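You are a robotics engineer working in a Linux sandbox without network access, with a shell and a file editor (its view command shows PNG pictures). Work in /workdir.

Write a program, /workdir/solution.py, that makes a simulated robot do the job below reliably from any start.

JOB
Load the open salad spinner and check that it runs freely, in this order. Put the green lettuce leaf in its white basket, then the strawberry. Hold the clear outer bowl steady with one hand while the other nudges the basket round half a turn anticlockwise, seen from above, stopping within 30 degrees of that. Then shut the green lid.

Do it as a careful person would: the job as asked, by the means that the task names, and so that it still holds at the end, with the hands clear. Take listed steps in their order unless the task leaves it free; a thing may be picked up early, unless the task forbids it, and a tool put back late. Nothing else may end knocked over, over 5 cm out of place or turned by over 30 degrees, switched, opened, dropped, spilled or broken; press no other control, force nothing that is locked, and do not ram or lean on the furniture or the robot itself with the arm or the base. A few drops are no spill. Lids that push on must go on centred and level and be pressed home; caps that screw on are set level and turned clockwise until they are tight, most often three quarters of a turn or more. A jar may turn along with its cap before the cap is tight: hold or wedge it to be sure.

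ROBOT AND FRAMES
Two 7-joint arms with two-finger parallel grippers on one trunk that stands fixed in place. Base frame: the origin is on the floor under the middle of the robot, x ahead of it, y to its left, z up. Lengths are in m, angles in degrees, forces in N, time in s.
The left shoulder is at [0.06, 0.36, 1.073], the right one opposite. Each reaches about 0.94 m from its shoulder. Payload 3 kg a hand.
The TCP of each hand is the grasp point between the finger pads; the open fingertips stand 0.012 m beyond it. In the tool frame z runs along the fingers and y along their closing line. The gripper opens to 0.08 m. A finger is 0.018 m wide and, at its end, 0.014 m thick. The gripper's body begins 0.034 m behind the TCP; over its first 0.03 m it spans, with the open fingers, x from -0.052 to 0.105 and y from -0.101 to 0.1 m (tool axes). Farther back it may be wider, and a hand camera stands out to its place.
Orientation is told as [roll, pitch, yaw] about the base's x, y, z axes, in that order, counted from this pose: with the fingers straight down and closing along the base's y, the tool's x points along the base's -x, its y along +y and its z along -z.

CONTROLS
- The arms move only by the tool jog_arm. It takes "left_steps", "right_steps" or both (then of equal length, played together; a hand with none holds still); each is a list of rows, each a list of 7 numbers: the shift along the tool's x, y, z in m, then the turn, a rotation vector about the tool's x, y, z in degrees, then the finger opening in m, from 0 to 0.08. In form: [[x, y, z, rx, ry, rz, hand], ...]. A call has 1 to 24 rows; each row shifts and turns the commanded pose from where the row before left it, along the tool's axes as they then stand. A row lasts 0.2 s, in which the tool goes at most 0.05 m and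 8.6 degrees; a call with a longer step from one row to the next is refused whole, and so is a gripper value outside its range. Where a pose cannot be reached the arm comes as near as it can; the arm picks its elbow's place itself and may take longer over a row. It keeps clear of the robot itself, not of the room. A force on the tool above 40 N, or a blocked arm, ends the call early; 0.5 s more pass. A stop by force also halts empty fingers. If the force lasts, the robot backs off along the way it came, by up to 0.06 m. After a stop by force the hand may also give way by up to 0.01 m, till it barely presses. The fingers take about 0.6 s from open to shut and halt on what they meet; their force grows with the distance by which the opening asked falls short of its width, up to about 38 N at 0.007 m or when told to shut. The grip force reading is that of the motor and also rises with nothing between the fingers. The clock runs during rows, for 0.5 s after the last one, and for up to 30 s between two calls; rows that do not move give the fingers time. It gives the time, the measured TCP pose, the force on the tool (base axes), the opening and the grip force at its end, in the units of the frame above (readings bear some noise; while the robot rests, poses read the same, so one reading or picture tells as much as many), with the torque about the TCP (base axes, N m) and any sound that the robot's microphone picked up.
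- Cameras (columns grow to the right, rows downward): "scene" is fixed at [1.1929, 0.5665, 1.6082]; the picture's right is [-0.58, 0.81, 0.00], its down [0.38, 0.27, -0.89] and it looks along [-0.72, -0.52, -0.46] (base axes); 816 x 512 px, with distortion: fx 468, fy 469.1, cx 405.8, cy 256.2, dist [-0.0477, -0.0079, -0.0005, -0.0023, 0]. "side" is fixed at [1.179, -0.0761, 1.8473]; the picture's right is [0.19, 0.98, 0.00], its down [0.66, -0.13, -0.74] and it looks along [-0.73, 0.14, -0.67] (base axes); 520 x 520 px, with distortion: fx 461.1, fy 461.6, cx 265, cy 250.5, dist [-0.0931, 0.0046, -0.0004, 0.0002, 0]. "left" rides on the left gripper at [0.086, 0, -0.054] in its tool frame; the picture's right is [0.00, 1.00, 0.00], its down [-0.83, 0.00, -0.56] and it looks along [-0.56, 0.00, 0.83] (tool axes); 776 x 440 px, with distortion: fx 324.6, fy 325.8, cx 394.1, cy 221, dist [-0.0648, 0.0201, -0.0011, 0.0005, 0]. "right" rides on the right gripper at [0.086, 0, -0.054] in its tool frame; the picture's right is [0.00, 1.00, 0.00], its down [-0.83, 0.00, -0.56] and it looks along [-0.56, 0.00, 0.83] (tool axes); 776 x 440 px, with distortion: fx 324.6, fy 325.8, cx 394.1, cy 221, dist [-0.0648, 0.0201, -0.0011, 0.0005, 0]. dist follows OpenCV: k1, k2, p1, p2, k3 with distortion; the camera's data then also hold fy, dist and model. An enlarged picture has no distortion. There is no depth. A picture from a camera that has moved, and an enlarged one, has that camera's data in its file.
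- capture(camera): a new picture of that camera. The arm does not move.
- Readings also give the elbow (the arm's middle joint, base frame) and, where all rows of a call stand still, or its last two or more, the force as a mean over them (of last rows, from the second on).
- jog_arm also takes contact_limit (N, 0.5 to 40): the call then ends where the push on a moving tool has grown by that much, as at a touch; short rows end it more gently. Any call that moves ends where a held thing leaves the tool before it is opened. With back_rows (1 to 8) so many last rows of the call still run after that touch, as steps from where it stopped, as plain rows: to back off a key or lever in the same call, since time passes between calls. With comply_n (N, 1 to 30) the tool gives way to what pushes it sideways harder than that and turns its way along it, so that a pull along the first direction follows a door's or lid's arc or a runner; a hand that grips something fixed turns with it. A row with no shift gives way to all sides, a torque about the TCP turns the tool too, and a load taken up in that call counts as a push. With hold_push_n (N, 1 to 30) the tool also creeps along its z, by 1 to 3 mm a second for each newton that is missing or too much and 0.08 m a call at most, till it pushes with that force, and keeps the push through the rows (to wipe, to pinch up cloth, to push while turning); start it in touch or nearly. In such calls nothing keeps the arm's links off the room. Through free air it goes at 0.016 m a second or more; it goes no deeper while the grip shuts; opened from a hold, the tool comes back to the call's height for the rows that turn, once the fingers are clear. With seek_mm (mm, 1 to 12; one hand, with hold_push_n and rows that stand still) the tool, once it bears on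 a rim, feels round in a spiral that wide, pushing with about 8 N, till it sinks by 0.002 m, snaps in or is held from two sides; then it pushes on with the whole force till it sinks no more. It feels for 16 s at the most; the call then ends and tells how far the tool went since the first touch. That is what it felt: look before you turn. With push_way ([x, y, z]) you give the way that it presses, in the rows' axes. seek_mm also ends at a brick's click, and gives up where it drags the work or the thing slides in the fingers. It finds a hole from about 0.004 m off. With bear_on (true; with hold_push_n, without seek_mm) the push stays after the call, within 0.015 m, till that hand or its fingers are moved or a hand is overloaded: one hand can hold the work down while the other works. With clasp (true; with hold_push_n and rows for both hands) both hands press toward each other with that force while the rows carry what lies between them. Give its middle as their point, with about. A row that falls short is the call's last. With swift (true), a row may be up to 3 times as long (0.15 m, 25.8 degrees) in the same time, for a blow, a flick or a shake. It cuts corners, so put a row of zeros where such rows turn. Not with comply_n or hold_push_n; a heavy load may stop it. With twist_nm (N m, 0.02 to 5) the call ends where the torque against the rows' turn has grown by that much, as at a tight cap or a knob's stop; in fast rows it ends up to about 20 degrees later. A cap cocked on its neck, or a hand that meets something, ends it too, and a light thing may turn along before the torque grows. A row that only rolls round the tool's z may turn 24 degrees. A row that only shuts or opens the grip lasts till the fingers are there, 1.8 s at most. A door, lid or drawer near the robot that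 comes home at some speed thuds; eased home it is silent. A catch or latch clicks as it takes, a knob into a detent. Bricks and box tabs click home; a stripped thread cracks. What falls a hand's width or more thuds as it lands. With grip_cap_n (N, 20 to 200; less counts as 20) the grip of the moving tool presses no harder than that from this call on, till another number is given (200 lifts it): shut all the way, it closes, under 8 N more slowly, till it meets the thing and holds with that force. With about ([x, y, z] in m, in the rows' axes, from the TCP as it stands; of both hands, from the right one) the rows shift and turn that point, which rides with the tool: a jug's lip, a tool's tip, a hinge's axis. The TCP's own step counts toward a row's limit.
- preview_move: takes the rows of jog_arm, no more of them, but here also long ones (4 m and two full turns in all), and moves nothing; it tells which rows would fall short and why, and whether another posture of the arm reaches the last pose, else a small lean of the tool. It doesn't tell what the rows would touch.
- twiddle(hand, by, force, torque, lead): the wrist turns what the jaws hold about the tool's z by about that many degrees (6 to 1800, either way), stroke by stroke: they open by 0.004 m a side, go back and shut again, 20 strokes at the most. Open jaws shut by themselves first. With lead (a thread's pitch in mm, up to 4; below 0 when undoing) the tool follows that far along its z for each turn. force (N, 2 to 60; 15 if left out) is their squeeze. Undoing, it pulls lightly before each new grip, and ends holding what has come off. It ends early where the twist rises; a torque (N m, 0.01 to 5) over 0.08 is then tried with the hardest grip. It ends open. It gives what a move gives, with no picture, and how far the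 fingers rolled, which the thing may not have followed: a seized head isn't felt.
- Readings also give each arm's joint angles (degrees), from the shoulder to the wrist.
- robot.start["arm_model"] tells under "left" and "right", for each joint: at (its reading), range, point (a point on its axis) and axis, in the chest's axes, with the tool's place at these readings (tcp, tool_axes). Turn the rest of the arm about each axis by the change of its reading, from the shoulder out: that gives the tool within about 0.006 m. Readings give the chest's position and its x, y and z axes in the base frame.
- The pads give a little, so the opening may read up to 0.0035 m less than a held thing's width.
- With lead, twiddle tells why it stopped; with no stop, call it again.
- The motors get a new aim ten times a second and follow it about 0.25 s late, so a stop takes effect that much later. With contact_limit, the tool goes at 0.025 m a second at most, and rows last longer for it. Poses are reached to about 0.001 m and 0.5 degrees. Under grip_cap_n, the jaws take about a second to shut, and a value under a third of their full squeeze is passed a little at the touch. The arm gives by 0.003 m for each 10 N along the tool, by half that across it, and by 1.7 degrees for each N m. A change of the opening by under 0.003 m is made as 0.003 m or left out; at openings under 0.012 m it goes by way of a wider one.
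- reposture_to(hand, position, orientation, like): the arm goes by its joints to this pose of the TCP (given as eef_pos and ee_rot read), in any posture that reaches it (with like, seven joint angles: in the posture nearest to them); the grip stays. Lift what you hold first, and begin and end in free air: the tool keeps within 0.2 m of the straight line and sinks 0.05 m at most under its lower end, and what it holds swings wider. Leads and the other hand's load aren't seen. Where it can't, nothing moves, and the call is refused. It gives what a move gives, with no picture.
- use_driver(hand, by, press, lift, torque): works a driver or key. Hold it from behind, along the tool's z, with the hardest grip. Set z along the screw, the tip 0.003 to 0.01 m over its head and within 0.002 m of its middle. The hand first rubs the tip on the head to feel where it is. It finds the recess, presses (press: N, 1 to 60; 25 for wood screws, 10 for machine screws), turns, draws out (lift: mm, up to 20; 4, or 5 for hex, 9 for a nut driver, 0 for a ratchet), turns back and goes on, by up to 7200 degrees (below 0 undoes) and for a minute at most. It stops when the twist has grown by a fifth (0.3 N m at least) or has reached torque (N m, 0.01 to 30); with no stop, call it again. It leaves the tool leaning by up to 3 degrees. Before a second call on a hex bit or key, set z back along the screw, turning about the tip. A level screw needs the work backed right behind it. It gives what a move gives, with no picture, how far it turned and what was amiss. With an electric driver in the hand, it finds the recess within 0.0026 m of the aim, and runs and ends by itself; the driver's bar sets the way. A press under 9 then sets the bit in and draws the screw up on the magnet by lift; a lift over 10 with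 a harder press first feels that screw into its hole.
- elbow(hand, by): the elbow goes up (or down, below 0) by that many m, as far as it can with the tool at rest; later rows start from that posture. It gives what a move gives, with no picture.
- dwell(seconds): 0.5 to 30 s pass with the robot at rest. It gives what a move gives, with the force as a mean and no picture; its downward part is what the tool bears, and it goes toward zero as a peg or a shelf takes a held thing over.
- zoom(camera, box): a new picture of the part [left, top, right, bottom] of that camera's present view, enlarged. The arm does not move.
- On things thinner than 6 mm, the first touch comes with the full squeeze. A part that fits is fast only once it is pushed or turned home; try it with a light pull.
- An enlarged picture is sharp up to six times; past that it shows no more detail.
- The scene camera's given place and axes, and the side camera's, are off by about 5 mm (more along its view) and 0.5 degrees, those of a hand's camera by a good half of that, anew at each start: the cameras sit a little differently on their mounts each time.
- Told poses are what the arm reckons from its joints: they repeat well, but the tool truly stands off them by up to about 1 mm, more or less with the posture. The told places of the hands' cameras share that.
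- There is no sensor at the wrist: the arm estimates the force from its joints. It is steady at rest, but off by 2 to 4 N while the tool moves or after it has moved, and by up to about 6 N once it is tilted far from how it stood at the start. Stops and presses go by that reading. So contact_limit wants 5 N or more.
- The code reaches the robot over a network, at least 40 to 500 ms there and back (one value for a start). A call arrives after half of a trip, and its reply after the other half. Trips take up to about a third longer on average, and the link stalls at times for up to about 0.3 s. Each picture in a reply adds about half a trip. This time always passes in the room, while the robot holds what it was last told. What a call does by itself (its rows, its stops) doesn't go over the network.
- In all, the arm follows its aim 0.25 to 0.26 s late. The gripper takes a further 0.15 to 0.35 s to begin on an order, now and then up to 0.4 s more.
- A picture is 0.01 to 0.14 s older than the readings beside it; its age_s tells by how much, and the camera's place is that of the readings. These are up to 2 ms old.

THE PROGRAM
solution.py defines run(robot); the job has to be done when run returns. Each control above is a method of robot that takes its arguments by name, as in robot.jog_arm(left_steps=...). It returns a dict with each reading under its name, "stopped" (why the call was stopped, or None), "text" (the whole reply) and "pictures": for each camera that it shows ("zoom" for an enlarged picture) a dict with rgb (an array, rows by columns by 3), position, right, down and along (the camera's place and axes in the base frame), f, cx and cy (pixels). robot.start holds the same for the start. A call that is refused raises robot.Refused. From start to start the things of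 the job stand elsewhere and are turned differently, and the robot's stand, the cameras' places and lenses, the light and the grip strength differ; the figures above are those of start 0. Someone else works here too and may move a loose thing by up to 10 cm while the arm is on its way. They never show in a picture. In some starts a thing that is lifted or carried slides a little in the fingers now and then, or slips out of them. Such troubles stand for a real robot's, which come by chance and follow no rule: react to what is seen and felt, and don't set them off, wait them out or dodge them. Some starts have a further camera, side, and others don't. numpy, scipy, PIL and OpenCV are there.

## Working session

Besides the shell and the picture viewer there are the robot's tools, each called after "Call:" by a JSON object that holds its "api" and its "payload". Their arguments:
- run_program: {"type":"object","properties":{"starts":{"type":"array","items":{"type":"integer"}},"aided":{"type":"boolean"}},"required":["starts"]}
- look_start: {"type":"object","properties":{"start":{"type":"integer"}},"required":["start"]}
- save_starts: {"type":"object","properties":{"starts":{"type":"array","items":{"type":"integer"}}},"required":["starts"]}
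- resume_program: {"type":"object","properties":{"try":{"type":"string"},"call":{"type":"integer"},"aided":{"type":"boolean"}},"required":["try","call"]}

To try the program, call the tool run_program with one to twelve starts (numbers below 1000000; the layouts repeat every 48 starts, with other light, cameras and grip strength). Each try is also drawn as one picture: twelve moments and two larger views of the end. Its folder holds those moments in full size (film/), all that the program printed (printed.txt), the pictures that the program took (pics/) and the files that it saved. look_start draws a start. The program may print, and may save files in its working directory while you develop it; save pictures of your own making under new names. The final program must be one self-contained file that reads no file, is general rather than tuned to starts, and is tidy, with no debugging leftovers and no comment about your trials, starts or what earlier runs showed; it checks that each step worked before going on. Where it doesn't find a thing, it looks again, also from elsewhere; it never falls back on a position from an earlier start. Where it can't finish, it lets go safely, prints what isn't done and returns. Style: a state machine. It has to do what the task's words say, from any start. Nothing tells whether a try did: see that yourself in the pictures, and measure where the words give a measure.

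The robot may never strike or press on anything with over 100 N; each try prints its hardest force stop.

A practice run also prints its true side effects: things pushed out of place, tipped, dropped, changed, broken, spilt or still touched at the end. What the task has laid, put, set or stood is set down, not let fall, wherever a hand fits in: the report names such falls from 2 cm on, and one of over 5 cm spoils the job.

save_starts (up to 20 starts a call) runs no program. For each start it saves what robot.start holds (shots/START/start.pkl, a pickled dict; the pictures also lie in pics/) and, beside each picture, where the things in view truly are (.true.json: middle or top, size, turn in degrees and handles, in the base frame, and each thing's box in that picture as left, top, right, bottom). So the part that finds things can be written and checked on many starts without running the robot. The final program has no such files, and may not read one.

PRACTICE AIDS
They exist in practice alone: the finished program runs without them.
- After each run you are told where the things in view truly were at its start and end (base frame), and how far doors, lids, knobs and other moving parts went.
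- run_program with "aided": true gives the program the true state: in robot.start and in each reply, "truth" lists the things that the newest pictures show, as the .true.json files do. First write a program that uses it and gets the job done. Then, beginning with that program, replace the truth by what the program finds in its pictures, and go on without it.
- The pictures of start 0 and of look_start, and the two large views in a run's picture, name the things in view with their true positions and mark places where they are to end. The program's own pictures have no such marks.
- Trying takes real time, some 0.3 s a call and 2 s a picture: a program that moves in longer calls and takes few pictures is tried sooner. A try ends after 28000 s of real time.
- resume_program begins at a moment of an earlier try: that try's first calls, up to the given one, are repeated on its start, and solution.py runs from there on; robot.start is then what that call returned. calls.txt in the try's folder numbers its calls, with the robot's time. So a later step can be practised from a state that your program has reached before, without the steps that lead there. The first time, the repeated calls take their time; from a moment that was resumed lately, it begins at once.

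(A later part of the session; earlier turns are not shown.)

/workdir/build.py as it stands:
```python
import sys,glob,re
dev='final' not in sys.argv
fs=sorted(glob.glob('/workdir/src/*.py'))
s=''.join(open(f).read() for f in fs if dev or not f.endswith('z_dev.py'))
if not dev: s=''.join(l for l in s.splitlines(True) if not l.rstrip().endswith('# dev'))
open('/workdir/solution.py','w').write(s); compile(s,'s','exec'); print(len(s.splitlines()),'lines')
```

```bash
cd /workdir; cat src/b_vision.py; cat src/z_dev.py
```

```text
# ---------------------------------------------------------------- vision

# Where the dark pad meets the light finger, on the open finger at +y (tool frame).
PAD_EDGES = np.array([[[0.0062, 0.05074, 0.0072], [0.0062, 0.05082, -0.0036]],
                      [[0.0062, 0.04724, -0.0068], [0.0062, 0.04224, -0.0118]]])


class View:
    """One picture with its camera and the colour maps drawn from it."""

    def __init__(self, picture, shift=0.0, fixed=False):
        self.position = np.asarray(picture["position"]) + shift
        self.axes = np.array([picture[k] for k in ("right", "down", "along")])
        self.focal = np.array([picture["f"], picture.get("fy", picture["f"])])
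        self.middle = np.array([picture["cx"], picture["cy"]])
        self.dist = np.array(picture.get("dist", np.zeros(5)), float)
        self.fixed = fixed
        self.rgb = cv2.GaussianBlur(np.asarray(picture["rgb"], np.float32), (0, 0), 0.7)
        hue, saturation, value = cv2.split(cv2.cvtColor(self.rgb, cv2.COLOR_RGB2HSV))
        self.light = np.log(self.rgb.min(2) + 15)
        self.green = (np.clip((32 - np.abs(hue - 94)) / 6, 0, 1) * np.clip((saturation - 0.2) / 0.12, 0, 1)
                      * np.clip((value - 35) / 20, 0, 1))
        self.leafy = (np.abs(hue - 88) < 26) & (saturation > 0.3) & (value > 70)
        self.sepals = (np.abs(hue - 95) < 35) & (saturation > 0.42) & (value > 25)
        self.red = ((hue < 9) | (hue > 340)) & (saturation > 0.5) & (value > 50)

    def colour_of(self, food):
        return self.leafy if food is LEAF else self.red

    def project(self, points):
        """Pixel places of points; those out of the lens's field land far outside the picture."""
        d = (points - self.position) @ self.axes.T
        depth = np.maximum(d[..., 2], 1e-3)
        x, y = d[..., 0] / depth, d[..., 1] / depth
        r2 = np.minimum(x * x + y * y, 2.5)
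        k1, k2, p1, p2, k3 = self.dist
        scale = 1 + r2 * (k1 + r2 * (k2 + r2 * k3))
        inside = r2 < 2.5
        bent = np.stack([x * scale + inside * (2 * p1 * x * y + p2 * (r2 + 2 * x * x)),
                         y * scale + inside * (2 * p2 * x * y + p1 * (r2 + 2 * y * y))], -1)
        return np.clip(self.middle + self.focal * bent, -2e4, 2e4)

    def rays(self, pixels):
        """Directions through pixels, of unit depth."""
        matrix = np.array([[self.focal[0], 0, self.middle[0]], [0, self.focal[1], self.middle[1]], [0, 0, 1]])
        flat = cv2.undistortPoints(np.asarray(pixels, float).reshape(-1, 1, 2), matrix, self.dist)[:, 0]
        return np.c_[flat, np.ones(len(flat))] @ self.axes

    def shows(self, pixels):
        return ((pixels > 1) & (pixels < np.array(self.light.shape[::-1]) - 2)).all(-1)

    @staticmethod
    def sample(image, pixels):
        return map_coordinates(image, [pixels[..., 1], pixels[..., 0]], output=np.float32, order=1, mode="nearest")

    def across(self, points, tangents):
        """Pixel places of points on a curve, and the curve's unit normals in the picture."""
        pixels = self.project(points)
        way = unit(self.project(points + 1e-3 * tangents) - pixels)
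        return pixels, np.stack([way[..., 1], -way[..., 0]], -1)

    def pixels_for(self, size, points):
        return np.maximum(size * self.focal[0] / norm(points - self.position), 1.5)[..., None]


def climb(score, start, spans, rounds, count=7):
    """The best point of score, by ever finer grids round the best one so far."""
    best, spans = np.array(start, float), np.array(spans, float)
    for _ in range(rounds):
        tried = best + grid(*(np.linspace(-s, s, count) for s in spans))
        values = score(tried)
        best, spans = tried[np.argmax(values)], spans * 3 / count
    return best, values.max()


def mount_error(picture, position, rot):
    """How far a hand's camera sits from its told place (tool axes), from the look of the open fingers."""
    view = View(picture)
    along = np.linspace(0, 1, 10)[:, None, None]
    edge = (PAD_EDGES[:, 0] + along * np.diff(PAD_EDGES, axis=1)[:, 0]).reshape(-1, 3)
    way = np.tile(unit(np.diff(PAD_EDGES, axis=1)[:, 0]), (10, 1))
    points, tangents = (np.r_[v, v * (1, -1, 1)] for v in (edge, way))
    side = np.sign(points[:, 1:2])

    def score(shifts):
        pixels, normal = view.across(position + (points - shifts[:, None]) @ rot.T, tangents @ rot.T)
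        step = (view.sample(view.light, pixels + 1.2 * side * normal)
                - view.sample(view.light, pixels - 1.2 * side * normal))
        return np.tanh(step / 0.6).mean(1)

    rough, _ = climb(score, np.zeros(3), [0.009] * 3, 1, count=31)
    shift, value = climb(score, rough, [0.0008] * 3, 3)
    return shift if value > 0.45 else np.zeros(3)


def ring_score(view, centres, width=0.0038):
    """How well a thin white ring shows round each of these axes."""
    a = np.linspace(0, 2 * np.pi, 72, endpoint=False)
    points = centres[:, None] + RING_R * heading(a) + RING_Z * Z
    pixels, normal = view.across(points, heading(a + np.pi / 2))
    aside = normal * view.pixels_for(width, points)
    on, before, after = (view.sample(view.light, pixels + k * aside) for k in (0, -1, 1))
    return (np.tanh((on - np.maximum(before, after)) / 0.25).clip(0) * view.shows(pixels)).mean(1)


def lid_score(view, centres, facings, angles, width=0.004):
    """How well the edge of a green disc shows, for each of these places of the lid."""
    hinge, radial, lateral, top = (v[..., None, :] for v in lid_frame(centres, facings, angles))
    a = np.linspace(0.25, 2 * np.pi - 0.25, 48)[:, None]
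    middle, out = hinge + HINGE_R * radial, np.cos(a) * radial + np.sin(a) * lateral
    sight = middle + LID_R * out - view.position
    face = -np.sign((sight * out).sum(-1) * (sight * top).sum(-1))[..., None]
    points = middle + LID_R * out + face * LID_HALF * top
    pixels, normal = view.across(points, np.cos(a) * lateral - np.sin(a) * radial)
    normal *= np.sign(((pixels - view.project(middle)) * normal).sum(-1))[..., None]
    score = 0
    for k in (0.5, 1.0):
        aside = k * normal * view.pixels_for(width, points)
        score = score + view.sample(view.green, pixels - aside) - view.sample(view.green, pixels + aside)
    return (score / 2 * view.shows(pixels)).mean(-1)


def fit_spinner(views, guess, span, swing):
    """The spinner's place near a guess that suits the pictures best, and its score."""
    def score(tried, width):
        centres = tried * (1, 1, 0)
        return sum((0.5 if view.fixed else 1.0) * (lid_score(view, centres, tried[:, 2], guess.lid, width)
                                                   + 2 * ring_score(view, centres)) for view in views)

    best, _ = climb(lambda t: score(t, span / 2), [*guess.centre[:2], guess.facing], [span, span, swing], 2)
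    best, value = climb(lambda t: score(t, 0.004), best, [span / 3, span / 3, swing / 3], 3)
    return Spinner(best * (1, 1, 0), wrap(best[2]), guess.lid), value


def lid_angle(views, spinner):
    """How far the lid stands open, also where the spinner has slid a little."""
    angles, slides = np.linspace(0, LID_OPEN, 106), np.linspace(-0.008, 0.008, 5)
    centres = spinner.centre + grid(slides, slides, [0])[:, None]
    return angles[np.argmax(sum(lid_score(view, centres, spinner.facing, angles) for view in views).max(0))]


def find_spinner(views, known=None):
    """Search for the spinner: wide open anywhere, or with its lid moved where it is known.  Gives it with its score."""
    hinge, radial, _, _ = lid_frame(np.zeros(3), 0.0, LID_OPEN)
    setback, _, height = hinge + HINGE_R * radial
    middles = grid(np.arange(0.1, 1.2, 0.02), np.arange(-1.0, 1.0, 0.02), [height])
    votes = sum(view.sample(view.green, view.project(middles)) * view.shows(view.project(middles)) for view in views)
    middles = middles[votes >= min(0.5 * votes.max(), 1.5)][:1500]
    facings = np.tile(np.linspace(-np.pi, np.pi, 30, endpoint=False), len(middles))
    centres = np.repeat(middles, 30, 0) * (1, 1, 0) - setback * heading(facings)
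    scores = sum(lid_score(view, centres, facings, LID_OPEN, 0.025) for view in views)
    fits = []
    for lid, doubt in ((known.lid, 0.0), (lid_angle(views, known), 0.1)) if known else ():
        spinner, score = fit_spinner(views, replace(known, lid=lid), 0.012, rad(4))
        fits.append((spinner, score - doubt))
    for _ in range(4):
        i = np.argmax(scores)
        fits.append(fit_spinner(views, Spinner(centres[i], facings[i]), 0.03, rad(10)))
        scores[norm(centres - centres[i]) < 0.06] = -np.inf
    return max(fits, key=lambda fit: fit[1])


def centre_on_ring(view, spinner):
    """The spinner with its axis set right from a close picture, or None where the ring does not show there."""
    def score(tried):
        return ring_score(view, np.c_[tried, np.zeros(len(tried))])

    rough, _ = climb(score, spinner.centre[:2], [0.018] * 2, 1, count=25)
    best, value = climb(score, rough, [0.002] * 2, 3)
    dev_print("    ring score %.2f" % value)  # dev
    if value > 0.15 and norm(best - spinner.centre[:2]) < 0.015:
        return replace(spinner, centre=np.r_[best, 0])
    return None


def face_by_lid(view, spinner):
    """The spinner with its facing set right from a close picture, or None where the lid's edge does not show there."""
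    (facing,), value = climb(lambda tried: lid_score(view, spinner.centre, tried[:, 0], spinner.lid),
                             [spinner.facing], [rad(5)], 2, count=21)
    dev_print("    lid score %.2f" % value)  # dev
    return replace(spinner, facing=facing) if value > 0.1 else None


@dataclass(frozen=True)
class Sighting:
    position: np.ndarray
    axis: float                       # the direction of the thing's length
    weight: float = 1.0
    axis_known: bool = True           # a strawberry's shows only from close by
    eyes: int = 1                     # from how many places it was seen


def hidden_by_lid(view, spinner):
    mask = np.zeros(view.light.shape, np.uint8)
    for part in spinner.outlines():
        part = part[(part - view.position) @ view.axes[2] > 0.01]
        if len(part) > 2:
            cv2.fillConvexPoly(mask, cv2.convexHull(view.project(part).astype(np.int32)), 1)
    return mask > 0


def berry_axis(view, position, pixels):
    """Which way a lying strawberry's crown points, by the outline of its red pixels and by the sepals near them."""
    axes, ways = rad(np.arange(0, 360, 5.0)), heading(np.linspace(0, 2 * np.pi, 24, endpoint=False))
    body = (BERRY_PROFILE[:, :1, None] * X + BERRY_PROFILE[:, 1:, None] * np.roll(ways, 1, 1)).reshape(-1, 3)
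    scale = 1000 * (position - view.position) @ view.axes[2] / view.focal[0]      # millimetres to a pixel
    outlines = view.project(position + body @ turn(Z, axes).swapaxes(1, 2))
    waves = np.fft.rfft((pixels @ ways[:, :2].T).max(0) - (outlines @ ways[:, :2].T).max(1))
    waves[:, :2] = 0                  # size and place do not count
    misfit = np.abs(np.fft.irfft(waves)).mean(1)
    sepals = np.argwhere(cv2.erode(view.sepals.astype(np.uint8), np.ones((2, 2))))[:, ::-1] - 0.5
    sepals = sepals[norm(sepals - view.project(position)) * scale < 26]
    if len(sepals):
        crowns = view.project(position + BERRY_CROWN * heading(axes))
        misfit += 0.1 * min(len(sepals) * scale ** 2 / 80, 1) * norm(crowns - np.median(sepals, 0))
    return axes[np.argmin(misfit)]


def sightings(view, food, spinner):
    """Patches of the picture that have this food's colour, and about its size if they lie on the counter."""
    hidden = hidden_by_lid(view, spinner)
    mask = (view.leafy & ~hidden if food is LEAF else view.red).astype(np.uint8)
    bridge = 3 if food is LEAF else int(0.008 * view.focal[0] / (view.position[2] - COUNTER_Z)) | 3   # spans a sepal
    mask = cv2.morphologyEx(mask, cv2.MORPH_CLOSE, np.ones((bridge, bridge)))
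    mask = cv2.morphologyEx(mask, cv2.MORPH_OPEN, np.ones((2, 2)))
    count, labels, stats, _ = cv2.connectedComponentsWithStats(mask)
    near_lid = cv2.dilate(hidden.astype(np.uint8), np.ones((3, 3))) > 0
    found = []
    for label in np.flatnonzero(stats[:, cv2.CC_STAT_AREA] >= 20)[1:]:
        patch = (labels == label).astype(np.uint8)
        if food is BERRY:
            cv2.fillConvexPoly(patch, cv2.convexHull(cv2.findNonZero(patch)), 1)
        rows, columns = np.nonzero(patch)
        pixels = np.c_[columns, rows] - 0.5
        rays = view.rays(pixels)
        if unit(rays)[:, 2].max() > -0.05:
            continue
        if food is LEAF:
            depth = (COUNTER_Z + LEAF_EDGE - view.position[2]) / rays[:, 2]
            points = view.position + depth[:, None] * rays
            position = np.average(points, 0, depth ** 3) + (food.height / 2 - LEAF_EDGE) * Z
            spread, axes = np.linalg.eigh(np.cov(points[:, :2].T, aweights=depth ** 3))
            misfit = np.log(4 * np.sqrt(spread + 1e-9) / (food.width, food.length)) / (0.35, 0.25)
            axis = np.arctan2(axes[1, 1], axes[0, 1])
        else:
            solid = norm(rays) ** -3 / view.focal.prod()
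            sight = unit(np.average(unit(rays), 0, solid))
            distance = (COUNTER_Z + food.height / 2 - view.position[2]) / sight[2]
            position = view.position + distance * sight
            axis = berry_axis(view, position, pixels) if distance < 0.3 else None
            outline = 4 * np.sqrt(np.linalg.eigvalsh(np.cov(unit(rays).T))[1:] + 1e-9)
            sizes = np.r_[2 * np.sqrt(solid.sum() / np.pi), outline] * distance
            misfit = np.log(sizes / (0.029, 0.027, 0.032)) / 0.3
        cut = near_lid[rows, columns].any() or not view.shows(pixels).all()
        weight = np.exp(-0.5 * (misfit ** 2).sum()) * (0.5 if cut else 1.0)
        if weight > 0.02 and position[0] > 0.1 and norm(position[:2]) < 1.25:
            found.append(Sighting(position, axis or 0.0, weight, axis is not None))
    return found


def find_food(views, food, spinner):
    """The place on the counter where most pictures agree that the food lies, or None."""
    seen = [(s, view) for view in views for s in sightings(view, food, spinner)
            if 0.1 < norm(s.position[:2] - spinner.centre[:2]) < 0.8]
    best = None
    for one, _ in seen:
        group = [(s, view) for s, view in seen if norm(s.position - one.position) < 0.04]
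        eyes = len({tuple(view.position.round(1)) for _, view in group})
        support = sum(s.weight for s, _ in group) + 0.3 * (eyes - 1)
        if support > 0.3 and (best is None or support > best.weight):
            trust = np.array([s.weight * ((view.position - s.position)[2] / norm(view.position - s.position) ** 2) ** 2
                              * (0.3 if view.fixed else 1.0) for s, view in group])
            axis = trust @ [s.axis_known * np.exp(2j * s.axis) for s, _ in group]
            position = np.average([s.position for s, _ in group], 0, trust)
            best = Sighting(position, np.angle(axis) / 2, support, axis != 0, eyes)
    return best


def between_fingers(view, food, position, rot):
    """Whether a hand's own picture shows this food between its pads."""
    spots = position + grid(*[np.linspace(-0.008, 0.008, 5)] * 2, [0.005]) @ rot.T
    return view.sample(view.colour_of(food).astype(np.float32), view.project(spots)).mean() > 0.15


class Contents:
    """What a picture from above shows in the basket, mapped by radius and bearing."""
    RADII, BEARINGS = np.arange(0.001, 0.088, 0.002), rad(np.arange(360.0))
    SPOTS = RADII[:, None, None] * heading(BEARINGS)
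    AREAS = RADII[:, None] * 0.002 * rad(1)

    def __init__(self, view, spinner):
        self.centre, self.maps = spinner.centre, {}
        for food, mask in ((LEAF, view.leafy & ~hidden_by_lid(view, spinner)), (BERRY, view.red)):
            pixels = view.project(spinner.centre + self.SPOTS + (FLOOR_Z + food.height / 2) * Z)
            share = view.sample(mask.astype(np.float32), pixels) * view.shows(pixels)
            self.maps[food] = share * self.AREAS / (np.pi / 4 * food.length * food.width)

    def holds(self, food):
        return self.maps[food].sum() > 0.25

    def length_of(self, food):
        """The two ends of the food's middle line."""
        spots, weights = self.SPOTS.reshape(-1, 3), self.maps[food].ravel()
        spread, axes = np.linalg.eigh(np.cov(spots.T, aweights=weights))
        return self.centre + np.average(spots, 0, weights) + np.outer((-1.5, 1.5), np.sqrt(spread[2]) * axes[:, 2])

    def turned_since(self, before, expected):
        """The angle near the expected one by which the contents have gone round, anticlockwise."""
        match = 0.1 * np.cos(self.BEARINGS - expected)
        for food, worth in ((LEAF, 1.0), (BERRY, 0.5)):
            now, then = (np.fft.rfft(np.sqrt(contents.maps[food])) for contents in (self, before))
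            match = match + worth * np.fft.irfft(now * then.conj()).sum(0)
        return expected + wrap(self.BEARINGS[np.argmax(match)] - expected)


np.set_printoptions(precision=4, suppress=True, linewidth=220)
_T = {}; _LOG = []
def dev_print(*a): print(*a)
def dev_state(job, state):
    if not _T: dev_truth(job.rig.robot.start)
    _LOG.append(state.__name__); print('STATE', state.__name__, job.rig.readings['time_s'])
def dev_end(job):
    print(' ' * 1900); print('STATES', ' '.join(s for s in _LOG if s != 'choose'), )
def dev_truth(reply):
    th = {t['name']: t for t in reply.get('truth', []) if 'top' not in t}
    out = []
    for k, t in th.items():
        if k in ('lettuce leaf', 'strawberry', 'salad spinner'): v = (t['centre'], t['yaw'], t['tilt'])
        elif k in ('salad spinner basket', 'salad spinner lid'): v = t['now']
        else: continue
        if k not in _T or _T[k]['v'] != v: out.append('%s %s' % (k.split()[-1], v))
        _T[k] = dict(t, v=v)
    if out: print('        truth', ' | '.join(out))
def dev_spinner(sp):
    if 'salad spinner basket' in _T and 'salad spinner lid' in _T:
        c = np.array(_T['salad spinner basket']['pivot']); h = np.array(_T['salad spinner lid']['pivot']) - c
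        print('    spinner', sp.centre[:2], '%.1f' % np.degrees(sp.facing), 'ERR', ((sp.centre - c)[:2] * 1000).round(1), '%.1f' % np.degrees(wrap(sp.facing - np.arctan2(h[1], h[0]))))
    else: print('    spinner', sp.centre[:2], '%.1f' % np.degrees(sp.facing))
def dev_food(food, seen):
    t = _T.get(food.name)
    print('    food', food.name, seen.position[:2], '%.0f w %.2f eyes %d' % (np.degrees(seen.axis), seen.weight, seen.eyes),
          *(['ERR', ((seen.position - t['centre'])[:2] * 1000).round(1), '%.0f' % (np.degrees(wrap(2 * (seen.axis - rad(t['yaw'] + 90)))) / 2)] if t else []))
def dev_contents(job, c):
    print('    contents', ['%.2f' % m.sum() for m in c.maps.values()], 'turned %.0f' % np.degrees(job.turned), 'true', _T.get('salad spinner basket', {}).get('now'))
def dev_view(rig, hand):
    rig.view(hand)
def dev_call(rig, hand, control, goal, arguments):
    r = rig.readings; p, R = rig.pose(hand)
    extra = [l for l in r['text'].split('\n') if 'heard' in l or 'reach' in l]
    print('      %6.1f %s %s at %s off %s F %s gap %.4f/%.4f %.1f N' % (r['time_s'], hand, control[:6], p, ((p - goal[0]) * 1000).round(1), rig.read(hand, 'wrist_force'),
          r[hand + '_finger_gap'], rig.opening[hand], r[hand + '_grasp_force']), (r['stopped'] or '')[:90], *extra)
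    if control == 'reposture_to' and np.abs(np.array(arguments['like']) - rig.read(hand, 'joint angles')).max() > 8:
        print('    POSTURE asked', np.round(arguments['like']), 'got', rig.read(hand, 'joint angles').round())
def dev_plan(plan, move):
    print('    plan', move.path.__qualname__.split('.')[0], plan.hand, 'cost %.2f fault %.4f' % (plan.cost, plan.fault), plan.numbers.round(3), np.degrees(plan.postures[0]).round())
```

```bash
cd /workdir; ls runs | tail -40; echo; sed -n 150,175p runs/078_start1123/calls.txt | cut -c1-260; echo; sed -n 134,155p runs/078_start1141/calls.txt | cut -c1-260; echo; grep -l thud runs/0[5-7]*/calls.txt | head; ls runs/078_start1123
```

```text
068_start1045
068_start1046
068_start1047
069_start1048
069_start1051
069_start1054
069_start1057
069_start1060
069_start1066
069_start1069
069_start1073
069_start1077
069_start1083
069_start1094
069_start1095
071_start1066
072_start1066
073_start1066
074_start1066
075_start1066
076_start1066
077_start1066
078_start1108
078_start1112
078_start1114
078_start1120
078_start1123
078_start1131
078_start1134
078_start1138
078_start1141
078_start1143
078_start1144
078_start1147
079_start1123
080_start1123
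081_start1123
082_start1123
083_start1123
084_start1123

150 313.8 s reposture_to
151 315.9 s reposture_to
152 318.6 s reposture_to
153 320.7 s jog_arm
154 322.8 s reposture_to
155 324.7 s reposture_to
156 325.1 s capture
157 328.8 s jog_arm
158 330.9 s jog_arm
159 332.8 s jog_arm
160 338.5 s jog_arm
161 342.8 s jog_arm
162 346.2 s jog_arm
163 347.9 s jog_arm
164 349.7 s jog_arm
165 350.1 s capture
166 350.7 s capture
167 351.2 s capture
168 351.8 s capture
169 355.3 s reposture_to
170 358.1 s reposture_to
171 358.5 s capture
172 360.9 s reposture_to
173 363.7 s reposture_to
174 365.6 s reposture_to

134 261.2 s jog_arm
135 263.3 s reposture_to
136 265.2 s reposture_to
137 265.4 s capture
138 268.7 s jog_arm
139 270.5 s jog_arm
140 272.4 s jog_arm
141 277.9 s jog_arm
142 281.7 s jog_arm
143 286.0 s jog_arm
144 287.7 s jog_arm
145 289.1 s jog_arm
146 289.2 s capture
147 289.5 s capture
148 289.7 s capture
149 290.1 s capture
150 292.2 s reposture_to
151 292.4 s capture
152 294.8 s reposture_to
153 297.0 s reposture_to

calls.txt
film
film.png
pics
printed.txt
solution.py
```

```bash
cd /workdir; cat src/c_arm.py
```

```text
# ---------------------------------------------------------------- the arms and what is round them

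def mirrored(spheres, signs):
    return np.r_[spheres, spheres * (*signs, 1)]


# The right arm's links behind joints 3 to 6, from the shoulder, with the arm straight up.  The left is mirrored.
LINKS = {2: beads(((0, 0, 0.14), (0, 0, 0.22), 0.065, 2), ((0.05, 0.04, 0.28), (0.083, 0.055, 0.316), 0.062, 2)),
         3: beads(((0.083, -0.055, 0.316), (0.03, -0.025, 0.38), 0.062, 2), ((0, 0, 0.385), (0, 0, 0.48), 0.062, 3)),
         4: beads(((0, 0.025, 0.53), (0, 0.07, 0.57), 0.045, 2), ((0, 0.085, 0.61), (0, 0.09, 0.65), 0.036, 2),
                  ((0, 0.075, 0.70), (0, 0.03, 0.70), 0.056, 2)),
         5: beads(((0, -0.005, 0.70), (-0.045, 0, 0.70), 0.052, 2), ((-0.088, 0, 0.665), (-0.088, 0, 0.715), 0.054, 2))}
# The gripper without its fingers, in the tool frame.
PALM = np.r_[
    beads(((0, -0.084, -0.052), (0, 0.084, -0.052), 0.018, 13), ((0, -0.068, -0.09), (0, 0.068, -0.09), 0.03, 5),
          ((-0.036, 0, -0.061), (-0.036, 0, -0.072), 0.018, 2), ((0.045, 0, -0.098), (0.07, 0, -0.086), 0.016, 2),
          ((0.092, 0, -0.068), (0.092, 0, -0.068), 0.022, 1), ((0, 0, -0.125), (0, 0, -0.155), 0.048, 2)),
    mirrored(beads(((0, 0.084, -0.068), (0, 0.084, -0.10), 0.0185, 3),
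                   ((-0.011, 0.094, -0.042), (0.011, 0.094, -0.042), 0.006, 2),
                   ((-0.048, 0.012, -0.05), (-0.048, 0.012, -0.05), 0.005, 1)), (1, -1, 1))]
BULGE = beads(((-0.012, 0.06, -0.135), (0.012, 0.06, -0.135), 0.028, 2))      # on the left wrist; mirrored on the right
# The whole hand, coarsely.
HULL = beads(((0, -0.072, -0.072), (0, 0.072, -0.072), 0.044, 4), ((0.092, 0, -0.068), (0.092, 0, -0.068), 0.024, 1),
             ((0, 0, -0.135), (0, 0, -0.135), 0.06, 1), ((0, -0.015, -0.012), (0, 0.015, -0.012), 0.025, 2))
FINGER = beads(((0, 0.007, 0.003), (0, 0.008, -0.009), 0.009, 2), ((0, 0.013, -0.024), (0, 0.013, -0.024), 0.013, 1))
ROOMY_RANGES = rad([[-120, 120], [-85, 92], [-150, 150], [34, 165], [-155, 155], [-25, 170], [-200, 110]])


class Arm:
    """One arm's kinematics, for many postures at once."""

    def __init__(self, hand, start):
        model = start["arm_model"][hand]
        chest, axes = np.array(start["chest position"]), np.array(start["chest axes"])
        self.hand, self.side = hand, 1 if hand == "left" else -1
        self.points, self.axes = chest + np.array(model["point"]) @ axes, unit(np.array(model["axis"]) @ axes)
        rots, shifts = self.frames(-rad(model["at"]))
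        self.tcp = rots[6] @ (chest + np.array(model["tcp"]) @ axes) + shifts[6]
        self.tool = rots[6] @ (np.array(model["tool_axes"]) @ axes).T
        self.points, self.axes = apply(rots, self.points) + shifts, apply(rots, self.axes)
        self.shoulder = self.points[0]
        self.links = {joint: spheres * (1, -self.side, 1, 1) + (*self.shoulder, 0) for joint, spheres in LINKS.items()}
        self.palm = np.r_[PALM, BULGE * (1, self.side, 1, 1)]
        self.radii = np.concatenate([spheres[:, 3] for spheres in LINKS.values()])
        self.senses = np.sign(self.axes.sum(1))
        self.low, self.high = np.clip(ROOMY_RANGES.T, *rad(model["range"]).T)

    def frames(self, q):
        """The rotations and shifts that take each link from the straight arm to these postures."""
        rots, shifts = [np.eye(3)], [np.zeros(3)]
        for joint in range(7):
            rots.append(rots[-1] @ turn(self.axes[joint], q[..., joint]))
            shifts.append(shifts[-1] + (rots[-2] - rots[-1]) @ self.points[joint])
        return np.stack(rots[1:], -3), np.stack(shifts[1:], -2)

    def pose(self, q, frames=None):
        rots, shifts = frames or self.frames(q)
        return rots[..., 6, :, :] @ self.tcp + shifts[..., 6, :], rots[..., 6, :, :] @ self.tool

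    def reach(self, q, position, rot, steps, free=False):
        """Move postures to poses by the least joint motion.  Gives them, and by how much they miss."""
        for step in range(steps + 1):
            rots, shifts = self.frames(q)
            tcp, tool = self.pose(q, (rots, shifts))
            swing = np.cross(tool, rot, axis=-2).sum(-1) / 2
            angle = np.arctan2(norm(swing), ((tool * rot).sum((-1, -2)) - 1) / 2)
            error = np.concatenate([position - tcp, 0.2 * angle[..., None] * unit(swing)], -1)
            if step == steps:
                return q, norm(error)
            axes = apply(rots, self.axes)
            levers = tcp[..., None, :] - apply(rots, self.points) - shifts
            effect = np.concatenate([np.cross(axes, levers), 0.2 * axes], -1)
            damping = (1e-5 + 0.05 * norm(error) ** 2)[..., None, None] * np.eye(6)
            change = (effect @ np.linalg.solve(effect.swapaxes(-1, -2) @ effect + damping, error[..., None]))[..., 0]
            q = q + change if free else np.clip(q + change, self.low, self.high)

    def follow(self, q, positions, rots):
        """The postures that jogging through these poses leads to, and the worst miss or overrun of a range."""
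        postures, fault = [], 0
        for i in range(positions.shape[-2]):
            q, miss = self.reach(q, positions[..., i, :], rots[..., i, :, :], 2, free=True)
            postures.append(q)
            fault = np.maximum(fault, miss + 0.1 * np.maximum(self.low - q, q - self.high).max(-1).clip(0))
        return np.stack(postures, -2), fault

    def guesses(self, rng, positions):
        """Postures with the elbow up that point roughly at these places."""
        q = rng.normal(rad([0, 35, 0, 80, 0, 80, -45]), rad([30, 20, 45, 20, 60, 40, 90]), (len(positions), 7))
        way = positions - self.shoulder
        q[:, 0] += self.senses[0] * np.arctan2(way[:, 1], way[:, 0]) - 0.5 * q[:, 2]
        return np.clip(q, self.low, self.high)

    def spheres(self, q, *on_tool):
        """Centres and radii of the spheres round the links, and of each further set that rides on the tool."""
        rots, shifts = self.frames(q)
        tcp, tool = self.pose(q, (rots, shifts))
        links = np.concatenate([s[:, :3] @ rots[..., j, :, :].swapaxes(-1, -2) + shifts[..., j, None, :]
                                for j, s in self.links.items()], -2)
        riders = [(s[:, :3] @ tool.swapaxes(-1, -2) + tcp[..., None, :], s[:, 3]) for s in on_tool]
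        return [(links, self.radii), *riders]

    def outline(self, q):
        """Coarse spheres round the arm in one posture, or in several."""
        return np.vstack([np.c_[centres.reshape(-1, 3), np.resize(radii, centres.size // 3)]
                          for centres, radii in self.spheres(q, HULL)])


def to_spheres(points, spheres):
    if not len(spheres):
        return np.ones(points.shape[:-1])
    return (cdist(spheres[:, :3], points.reshape(-1, 3)) - spheres[:, 3:]).min(0).reshape(points.shape[:-1])


class World:
    """What one arm has to keep clear of.

    Beyond the job's things the counter bears others that are not modelled, so straying there counts as a risk.
    """
    TRUNK = np.r_[beads(((-0.05, 0, 0.8), (-0.05, 0, 1.45), 0.05, 9)),
                  beads(((-0.04, -0.06, 1.49), (-0.04, 0.06, 1.49), 0.06, 3)),
                  mirrored(beads(((0.06, 0.36, 0.85), (0.06, 0.36, 0.95), 0.09, 2)), (1, -1, 1))]
    CLUTTER_Z = COUNTER_Z + 0.26
    WAYS = heading(np.linspace(0, 2 * np.pi, 24, endpoint=False))

    def __init__(self, arm, other_arm, spinner, lying=(), free_spots=()):
        self.arm, self.spinner = arm, spinner
        self.robot = np.r_[other_arm, self.TRUNK]
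        self.lying = np.array(lying)
        free = np.array([[*arm.shoulder, 0.5], [*arm.shoulder * (1, -1, 1), 0.5], [*spinner.centre, LID_R + 0.06],
                         *([*spot, 0.06] for spot in free_spots)])
        self.bounds = (self.WAYS @ free[:, :3].T + free[:, 3]).max(1, keepdims=True)

    def stray(self, *parts):
        """How far these sets of spheres reach into space where other things may stand."""
        stray = 0
        for centres, radii in parts:
            beyond = (self.WAYS @ centres.reshape(-1, 3).T - self.bounds).max(0).reshape(centres.shape[:-1]) + radii
            depth = np.maximum(np.minimum(beyond, self.CLUTTER_Z - centres[..., 2] + radii), beyond - 0.17)
            stray = np.maximum(stray, depth.max(-1))
        return stray

    def judge(self, q, opening, load=(), touches="", lid=None, leeway=np.inf):
        """For each posture: the least room beyond the needed margins, and a cost for narrow or risky places."""
        fingers = np.vstack([mirrored(FINGER + (0, opening / 2, 0, 0), (1, -1, 1)), *load])
        links, hull, palm, fingers = self.arm.spheres(q, HULL, self.arm.palm, fingers)
        lid = None if lid is None else lid[..., None]
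        things = {"counter": lambda p: np.minimum(p[..., 2] - COUNTER_Z, to_spheres(p, self.lying) - 0.004),
                  "bowl": self.spinner.to_bowl, "lid": lambda p: self.spinner.to_lid(p, lid) - 0.005}

        def room(part, *distances):
            return np.minimum.reduce([(distance(part[0]) - part[1]).min(-1) for distance in distances])

        untouched = [distance for name, distance in things.items() if name != touches]
        close = np.minimum(room(palm, *things.values()), room(fingers, *untouched)) - 0.003
        wide = np.minimum.reduce([room(links, things["counter"]) - 0.022,
                                  room(links, things["bowl"], things["lid"]) - 0.010,
                                  room(hull, lambda p: norm(p - self.arm.shoulder) - 0.16),
                                  *(room(part, lambda p: to_spheres(p, self.robot)) - 0.02 for part in (links, hull))])
        stray = self.stray(links, hull)
        unease = 0.6 * np.exp(-close.clip(0) / 0.005) + 1.5 * np.exp(-wide.clip(0) / 0.015) + (stray / 0.03) ** 2
        return np.minimum.reduce([close, wide, leeway - stray]), unease


# ---------------------------------------------------------------- planning

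@dataclass(frozen=True)
class Move:
    """A family of tool paths.  path(*numbers) gives positions, rotations and a cost of its own."""
    path: object
    bounds: list
    opening: float
    load: object = ()                 # spheres round what the fingers hold (tool frame)
    touches: str = ""                 # what the fingers may touch
    lid: object = None                # gives the lid's angles along the path, where the move changes them
    leeway: float = np.inf            # how far the arm may stray


@dataclass(frozen=True)
class Plan:
    hand: str
    numbers: np.ndarray
    positions: np.ndarray
    rots: np.ndarray
    postures: np.ndarray
    cost: float
    fault: float                      # by how much it misses a pose or cuts into a margin

    @property
    def sound(self):
        return self.fault < 0.0006

    @property
    def usable(self):
        return self.fault < 0.004

    @property
    def rank(self):
        return self.cost if self.sound else 1000 + self.fault


def joint_rank(plans):
    """Orders sets of plans by their worst fault, and the sound ones by cost."""
    return max(0 if plan.sound else plan.fault for plan in plans), sum(plan.cost for plan in plans)


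def effort(change):
    return norm(change * (1.0, 1.0, 0.8, 0.8, 0.5, 0.5, 0.3))


def assess(world, move, numbers, seeds, present, steps):
    """Plans for these members of a move's family, each begun in the posture that its seed leads to."""
    positions, rots, cost = move.path(*numbers.T)
    first, _ = world.arm.reach(seeds, positions[:, 0], rots[:, 0], steps)
    postures, fault = world.arm.follow(first, positions, rots)
    slack, unease = np.full(len(numbers), -0.1), np.zeros(len(numbers))
    near = np.flatnonzero(fault <= max(0.03, np.quantile(fault, 0.1)))
    lid = move.lid and move.lid(*numbers[near].T)
    room, narrow = world.judge(postures[near], move.opening, move.load, move.touches, lid, move.leeway)
    slack[near], unease[near] = room.min(1), narrow.max(1) + 0.6 * np.exp(-room[:, 0].clip(0) / 0.015)
    cost = cost + unease + 0.25 * effort(first - present) + 0.3 * effort(np.diff(postures, axis=1)).sum(1)
    fault = fault + (-slack).clip(0)
    return [Plan(world.arm.hand, *plan) for plan in zip(numbers, positions, rots, postures, cost, fault)]


def sample(world, move, present, rng, fine=150):
    """Plans from all over a move's family, the most promising first.  A fault is fined at that rate."""
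    low, high = np.array(move.bounds).T
    numbers = rng.uniform(low, high, (2000, len(low)))
    plans = assess(world, move, numbers, world.arm.guesses(rng, move.path(*numbers.T)[0][:, 0]), present, 14)
    return sorted(plans, key=lambda plan: plan.cost + fine * plan.fault)


def refine(world, move, leaders, present, rng, fine=150, spread=0.12):
    """The best plan that an evolution strategy finds from these; the weaker lines die out on the way."""
    low, high = np.array(move.bounds).T
    scale = np.r_[np.minimum(high - low, 2.0), 3.0]      # the last number swivels the elbow
    tribes = [(0.0, plan.numbers, plan.postures[0], spread ** 2 * np.eye(len(scale))) for plan in leaders]
    fittest = []
    for generation in range(32):
        if generation in (6, 12, 20):
            tribes = sorted(tribes, key=lambda tribe: tribe[0])[:(len(tribes) + 1) // 2]
            if generation > 6 and min(plan.rank for plan in fittest) < 1.2:
                break
        size = min(256 // len(tribes), 48)
        _, means, postures, spreads = (np.array(part) for part in zip(*tribes))
        steps = rng.normal(size=(len(tribes), size, len(scale))) @ np.linalg.cholesky(spreads).swapaxes(1, 2)
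        numbers = (means[:, None] + steps[..., :-1] * scale[:-1]).clip(low, high).reshape(-1, len(low))
        seeds = (postures[:, None] + steps[..., -1:] * scale[-1] * np.eye(7)[2]).reshape(-1, 7)
        plans = assess(world, move, numbers, seeds, present, 5)
        fittest.append(min(plans, key=lambda plan: plan.rank))
        fitness = np.reshape([plan.cost + fine * 1.1 ** (generation + 3) * plan.fault for plan in plans], (-1, size))
        for i, elite in enumerate(np.argsort(fitness)[:, :size // 4]):
            chosen = [plans[i * size + k] for k in elite]
            tribes[i] = (fitness[i, elite].mean(), np.mean([plan.numbers for plan in chosen], 0), chosen[0].postures[0],
                         0.65 * spreads[i] + 0.38 * steps[i, elite].T @ steps[i, elite] / len(elite))
    return min(fittest, key=lambda plan: plan.rank)


def search(world, move, present, rng):
    """The best plan for a move, from leaders in unlike postures.  A hard move gets further goes."""
    best = None
    for fine, good_enough in ((150, 4), (300, 1000), (3000, 1000), (3000, np.inf)):
        leaders = []
        for plan in sample(world, move, present, rng, fine)[:300]:
            if len(leaders) < 16 and all(effort(plan.postures[0] - other.postures[0]) > 0.45 for other in leaders):
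                leaders.append(plan)
        best = min(filter(None, (best, refine(world, move, leaders, present, rng, fine))), key=lambda plan: plan.rank)
        if best.rank < good_enough or best.fault > 0.03:
            return best


def route(world, start, goal, rng, opening, load=()):
    """Postures from start to goal, joined by straight joint moves that keep clear.  None if none is found."""
    arm = world.arm
    ends = np.array([start, goal])
    least = min(0.006, world.judge(ends, opening, load)[0].min() - 0.002)
    places = arm.pose(ends)[0] + 1e-6 * np.eye(2, 3)

    def risk(q):
        room, unease = world.judge(q, opening, load)
        tcp, tool = arm.pose(q)
        cost = unease + 6 * np.exp(-room.clip(0) / 0.015) + 2 * (1 + tool[..., 2, 2])
        if len(load):                 # carry it low, and over the counter between the two ends
            cost = cost + (to_segment(tcp, *places) / 0.1) ** 2
        return np.where(room >= least, cost, np.inf)

    def cheapest(nodes, joins):
        """The cheapest chain from the first node to the last along these joins, with its price."""
        i, j = np.nonzero(np.triu(joins | joins.T, 1))
        lengths, prices = effort(nodes[j] - nodes[i]), np.zeros(joins.shape)
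        for part in np.array_split(np.arange(len(i)), len(i) // 300 + 1):
            counts = (lengths[part] / 0.035).astype(int) + 2
            q = np.vstack([np.linspace(nodes[i[k]], nodes[j[k]], count) for k, count in zip(part, counts)])
            risks = np.add.reduceat(risk(q), np.cumsum(counts) - counts) / counts
            prices[i[part], j[part]] = np.where(np.isfinite(risks), 0.25 + lengths[part] * (1 + risks), 0)
        reached, before = dijkstra(prices, directed=False, indices=len(nodes) - 1, return_predecessors=True)
        chain = [0]
        while before[chain[-1]] >= 0:
            chain.append(before[chain[-1]])
        return nodes[chain], reached[0]

    def shortened(chain):
        """The chain, improved by trying postures near it."""
        for spread in (0.15, 0.08):
            nodes = np.repeat(chain, [1] + [9] * (len(chain) - 2) + [1], 0)
            loose = np.r_[False, (np.diff(nodes, axis=0) == 0).all(1)]
            nodes[loose] = (nodes[loose] + spread * rng.normal(size=nodes[loose].shape)).clip(arm.low, arm.high)
            stage = np.cumsum(~loose)
            chain, _ = cheapest(nodes, np.isin(stage[:, None] - stage, (1, 2)) | np.outer(~loose, ~loose))
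        return chain

    chain, price = cheapest(ends, np.ones((2, 2), bool))
    if price < 0.4 + 2 * effort(goal - start):
        return chain
    for count, spread in ((150, 0.05), (500, 0.13), (800, 0.16), (1200, 0.22)):
        share = rng.uniform(-0.2, 1.2, (count, 1)).clip(0, 1)
        scatter = spread * rng.random((count, 1)) * rng.normal(0, (2, 2, 3, 2, 3, 3, 7), (count, 7))
        aside = spread * np.c_[rng.normal(0, 0.8, (count, 2)), rng.uniform(-0.3, 3, count)]
        nodes = (start + share * (goal - start) + scatter).clip(arm.low, arm.high)
        nodes = arm.reach(nodes, places[0] + share * (places[1] - places[0]) + aside, arm.pose(nodes)[1], 6)[0]
        nodes = np.r_[[start], nodes[np.isfinite(risk(nodes))], [goal]]
        order = np.argsort(np.argsort(effort(nodes[:, None] - nodes)))
        chain, price = cheapest(nodes, order <= np.r_[100, np.full(len(nodes) - 2, 7), 100][:, None])
        if np.isfinite(price):
            return shortened(chain)
    return None
```

```bash
cd /workdir; cat mkexp.py; ls tmp | head -100; for r in 079 080 081 082 083 084; do echo == $r; cat runs/${r}_start1123/printed.txt | cut -c1-300; done
```

```text
"""python mkexp.py START FILE: dev build + a shim for resumed tries + FILE"""
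import sys,subprocess,pickle
subprocess.run([sys.executable,'build.py'])
d=pickle.load(open(f'shots/{int(sys.argv[1])%48}/start.pkl','rb'))
keep={k:d[k] for k in ('arm_model','chest position','chest axes')}
open('solution.py','a').write('''
def resumed(robot):
    st = dict(%r, **{k: v for k, v in robot.start.items() if k != 'arm_model'})
    st['pictures'] = {c: robot.capture(camera=c)['pictures'][c] for c in ('scene', 'left', 'right')}
    robot.start = st
    return robot
''' % keep + open(sys.argv[2]).read())
a.png
a.txt
b.png
b.txt
berries.pkl
berries2.pkl
dev_040.py
dev_042.py
dev_043.py
dev_047.py
e0.png
e1.png
e10.png
e11.png
e2.png
e3.png
e4.png
e5.png
e6.png
e7.png
e8.png
e9.png
final_048.py
final_052.py
final_064.py
final_067.py
final_069.py
final_078.py
leafrays.pkl
leafstat.py
leaves.png
lidchk.py
lidtest.py
look068.png
look069.png
look071.png
look078.png
m.png
m_scene_0.png
m_scene_12.png
m_scene_18.png
m_scene_6.png
o1
o1.txt
o2
o2.txt
old_solution.py
pa.txt
pb.txt
probe.py
ringtest.py
ringtest2.py
routes.pkl
s493.png
s510.png
s52a.png
s52b.png
sheet.png
sheet.py
sheet52.py
slips.png
sph.png
src_052
src_060
src_062
src_064
src_067
src_v1
src_v2
t10.out
t13a.txt
t13b.txt
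top.png
v.png
v1.png
v1007.png
v1018.png
v2.png
v648.png
v741.png
== 079
time_s: 332.8
right_eef_pos: [0.4985, -0.0782, 1.2905]
right_ee_rot: [5.0, -17.3, -8.7]
right_wrist_force: [2.1, -1.8, 1.1]
right_mean force: [2.0, -1.59, 1.15]
right_torque: [-0.03, 0.19, 0.36]
right_finger_gap: 0.0515
right_grasp_force: 17.5
right_joint angles: [5.1, -18.1, 25.2, 108.8, 0.8, 71.0, 38.1]
right_elbow: [0.03, -0.3271, 1.3969]
right joints allow a turn about the tool's z of: [120.0, -250.0]
== 080
time_s: 338.5
right_eef_pos: [0.7454, -0.1159, 1.2347]
right_ee_rot: [3.9, -19.3, -8.3]
right_wrist_force: [0.0, -2.4, -0.3]
right_torque: [-0.66, 0.32, 0.06]
right_finger_gap: 0.0511
right_grasp_force: 20.4
right_joint angles: [4.4, 22.2, 22.1, 71.8, -15.9, 69.4, 34.5]
right_elbow: [0.247, -0.3149, 1.3371]
right joints allow a turn about the tool's z of: [90.0, -250.0]
== 081
time_s: 342.8
right_eef_pos: [0.8362, -0.1298, 1.0858]
right_ee_rot: [4.0, -11.3, -8.4]
right_wrist_force: [1.0, -0.1, -0.5]
right_torque: [-0.45, 0.01, 0.07]
right_finger_gap: 0.0502
right_grasp_force: 17.0
right_joint angles: [8.0, 49.4, 18.5, 46.6, -16.1, 73.9, 29.8]
right_elbow: [0.344, -0.2939, 1.2191]
right joints allow a turn about the tool's z of: [90.0, -240.0]
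== 082
time_s: 346.2
right_eef_pos: [0.84, -0.13, 1.0541]
right_ee_rot: [4.0, -8.8, -8.4]
right_wrist_force: [5.4, 1.0, 1.5]
right_torque: [-0.55, 0.26, 0.31]
right_finger_gap: 0.05
right_grasp_force: 20.6
right_joint angles: [8.5, 53.6, 18.1, 43.0, -15.4, 75.3, 29.0]
right_elbow: [0.354, -0.2899, 1.1971]
right joints allow a turn about the tool's z of: [90.0, -240.0]
stopped in row 13 (right hand): the force on the tool changed by as much as was asked; the commanded pose now lies on the row's line, as far along as the tool got
== 083
time_s: 347.9
right_eef_pos: [0.8407, -0.1298, 1.0556]
right_ee_rot: [4.8, -9.0, -8.5]
right_wrist_force: [1.4, -0.2, -0.4]
right_mean force: [2.34, 0.11, 0.36]
right_torque: [-0.07, 0.01, 0.13]
right_finger_gap: 0.0619
right_grasp_force: 0.1
right_joint angles: [8.2, 53.4, 18.5, 43.3, -15.0, 74.7, 28.9]
right_elbow: [0.354, -0.2911, 1.1979]
right joints allow a turn about the tool's z of: [90.0, -240.0]
heard: thud
== 084
time_s: 349.7
right_eef_pos: [0.8322, -0.1328, 1.1048]
right_ee_rot: [4.9, -9.2, -8.4]
right_wrist_force: [0.3, -1.0, 0.2]
right_torque: [0.02, 0.04, 0.33]
right_finger_gap: 0.0619
right_grasp_force: 0.0
right_joint angles: [9.0, 52.1, 18.3, 38.2, -14.4, 80.7, 28.2]
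right_elbow: [0.35, -0.2879, 1.2051]
right joints allow a turn about the tool's z of: [90.0, -240.0]
```

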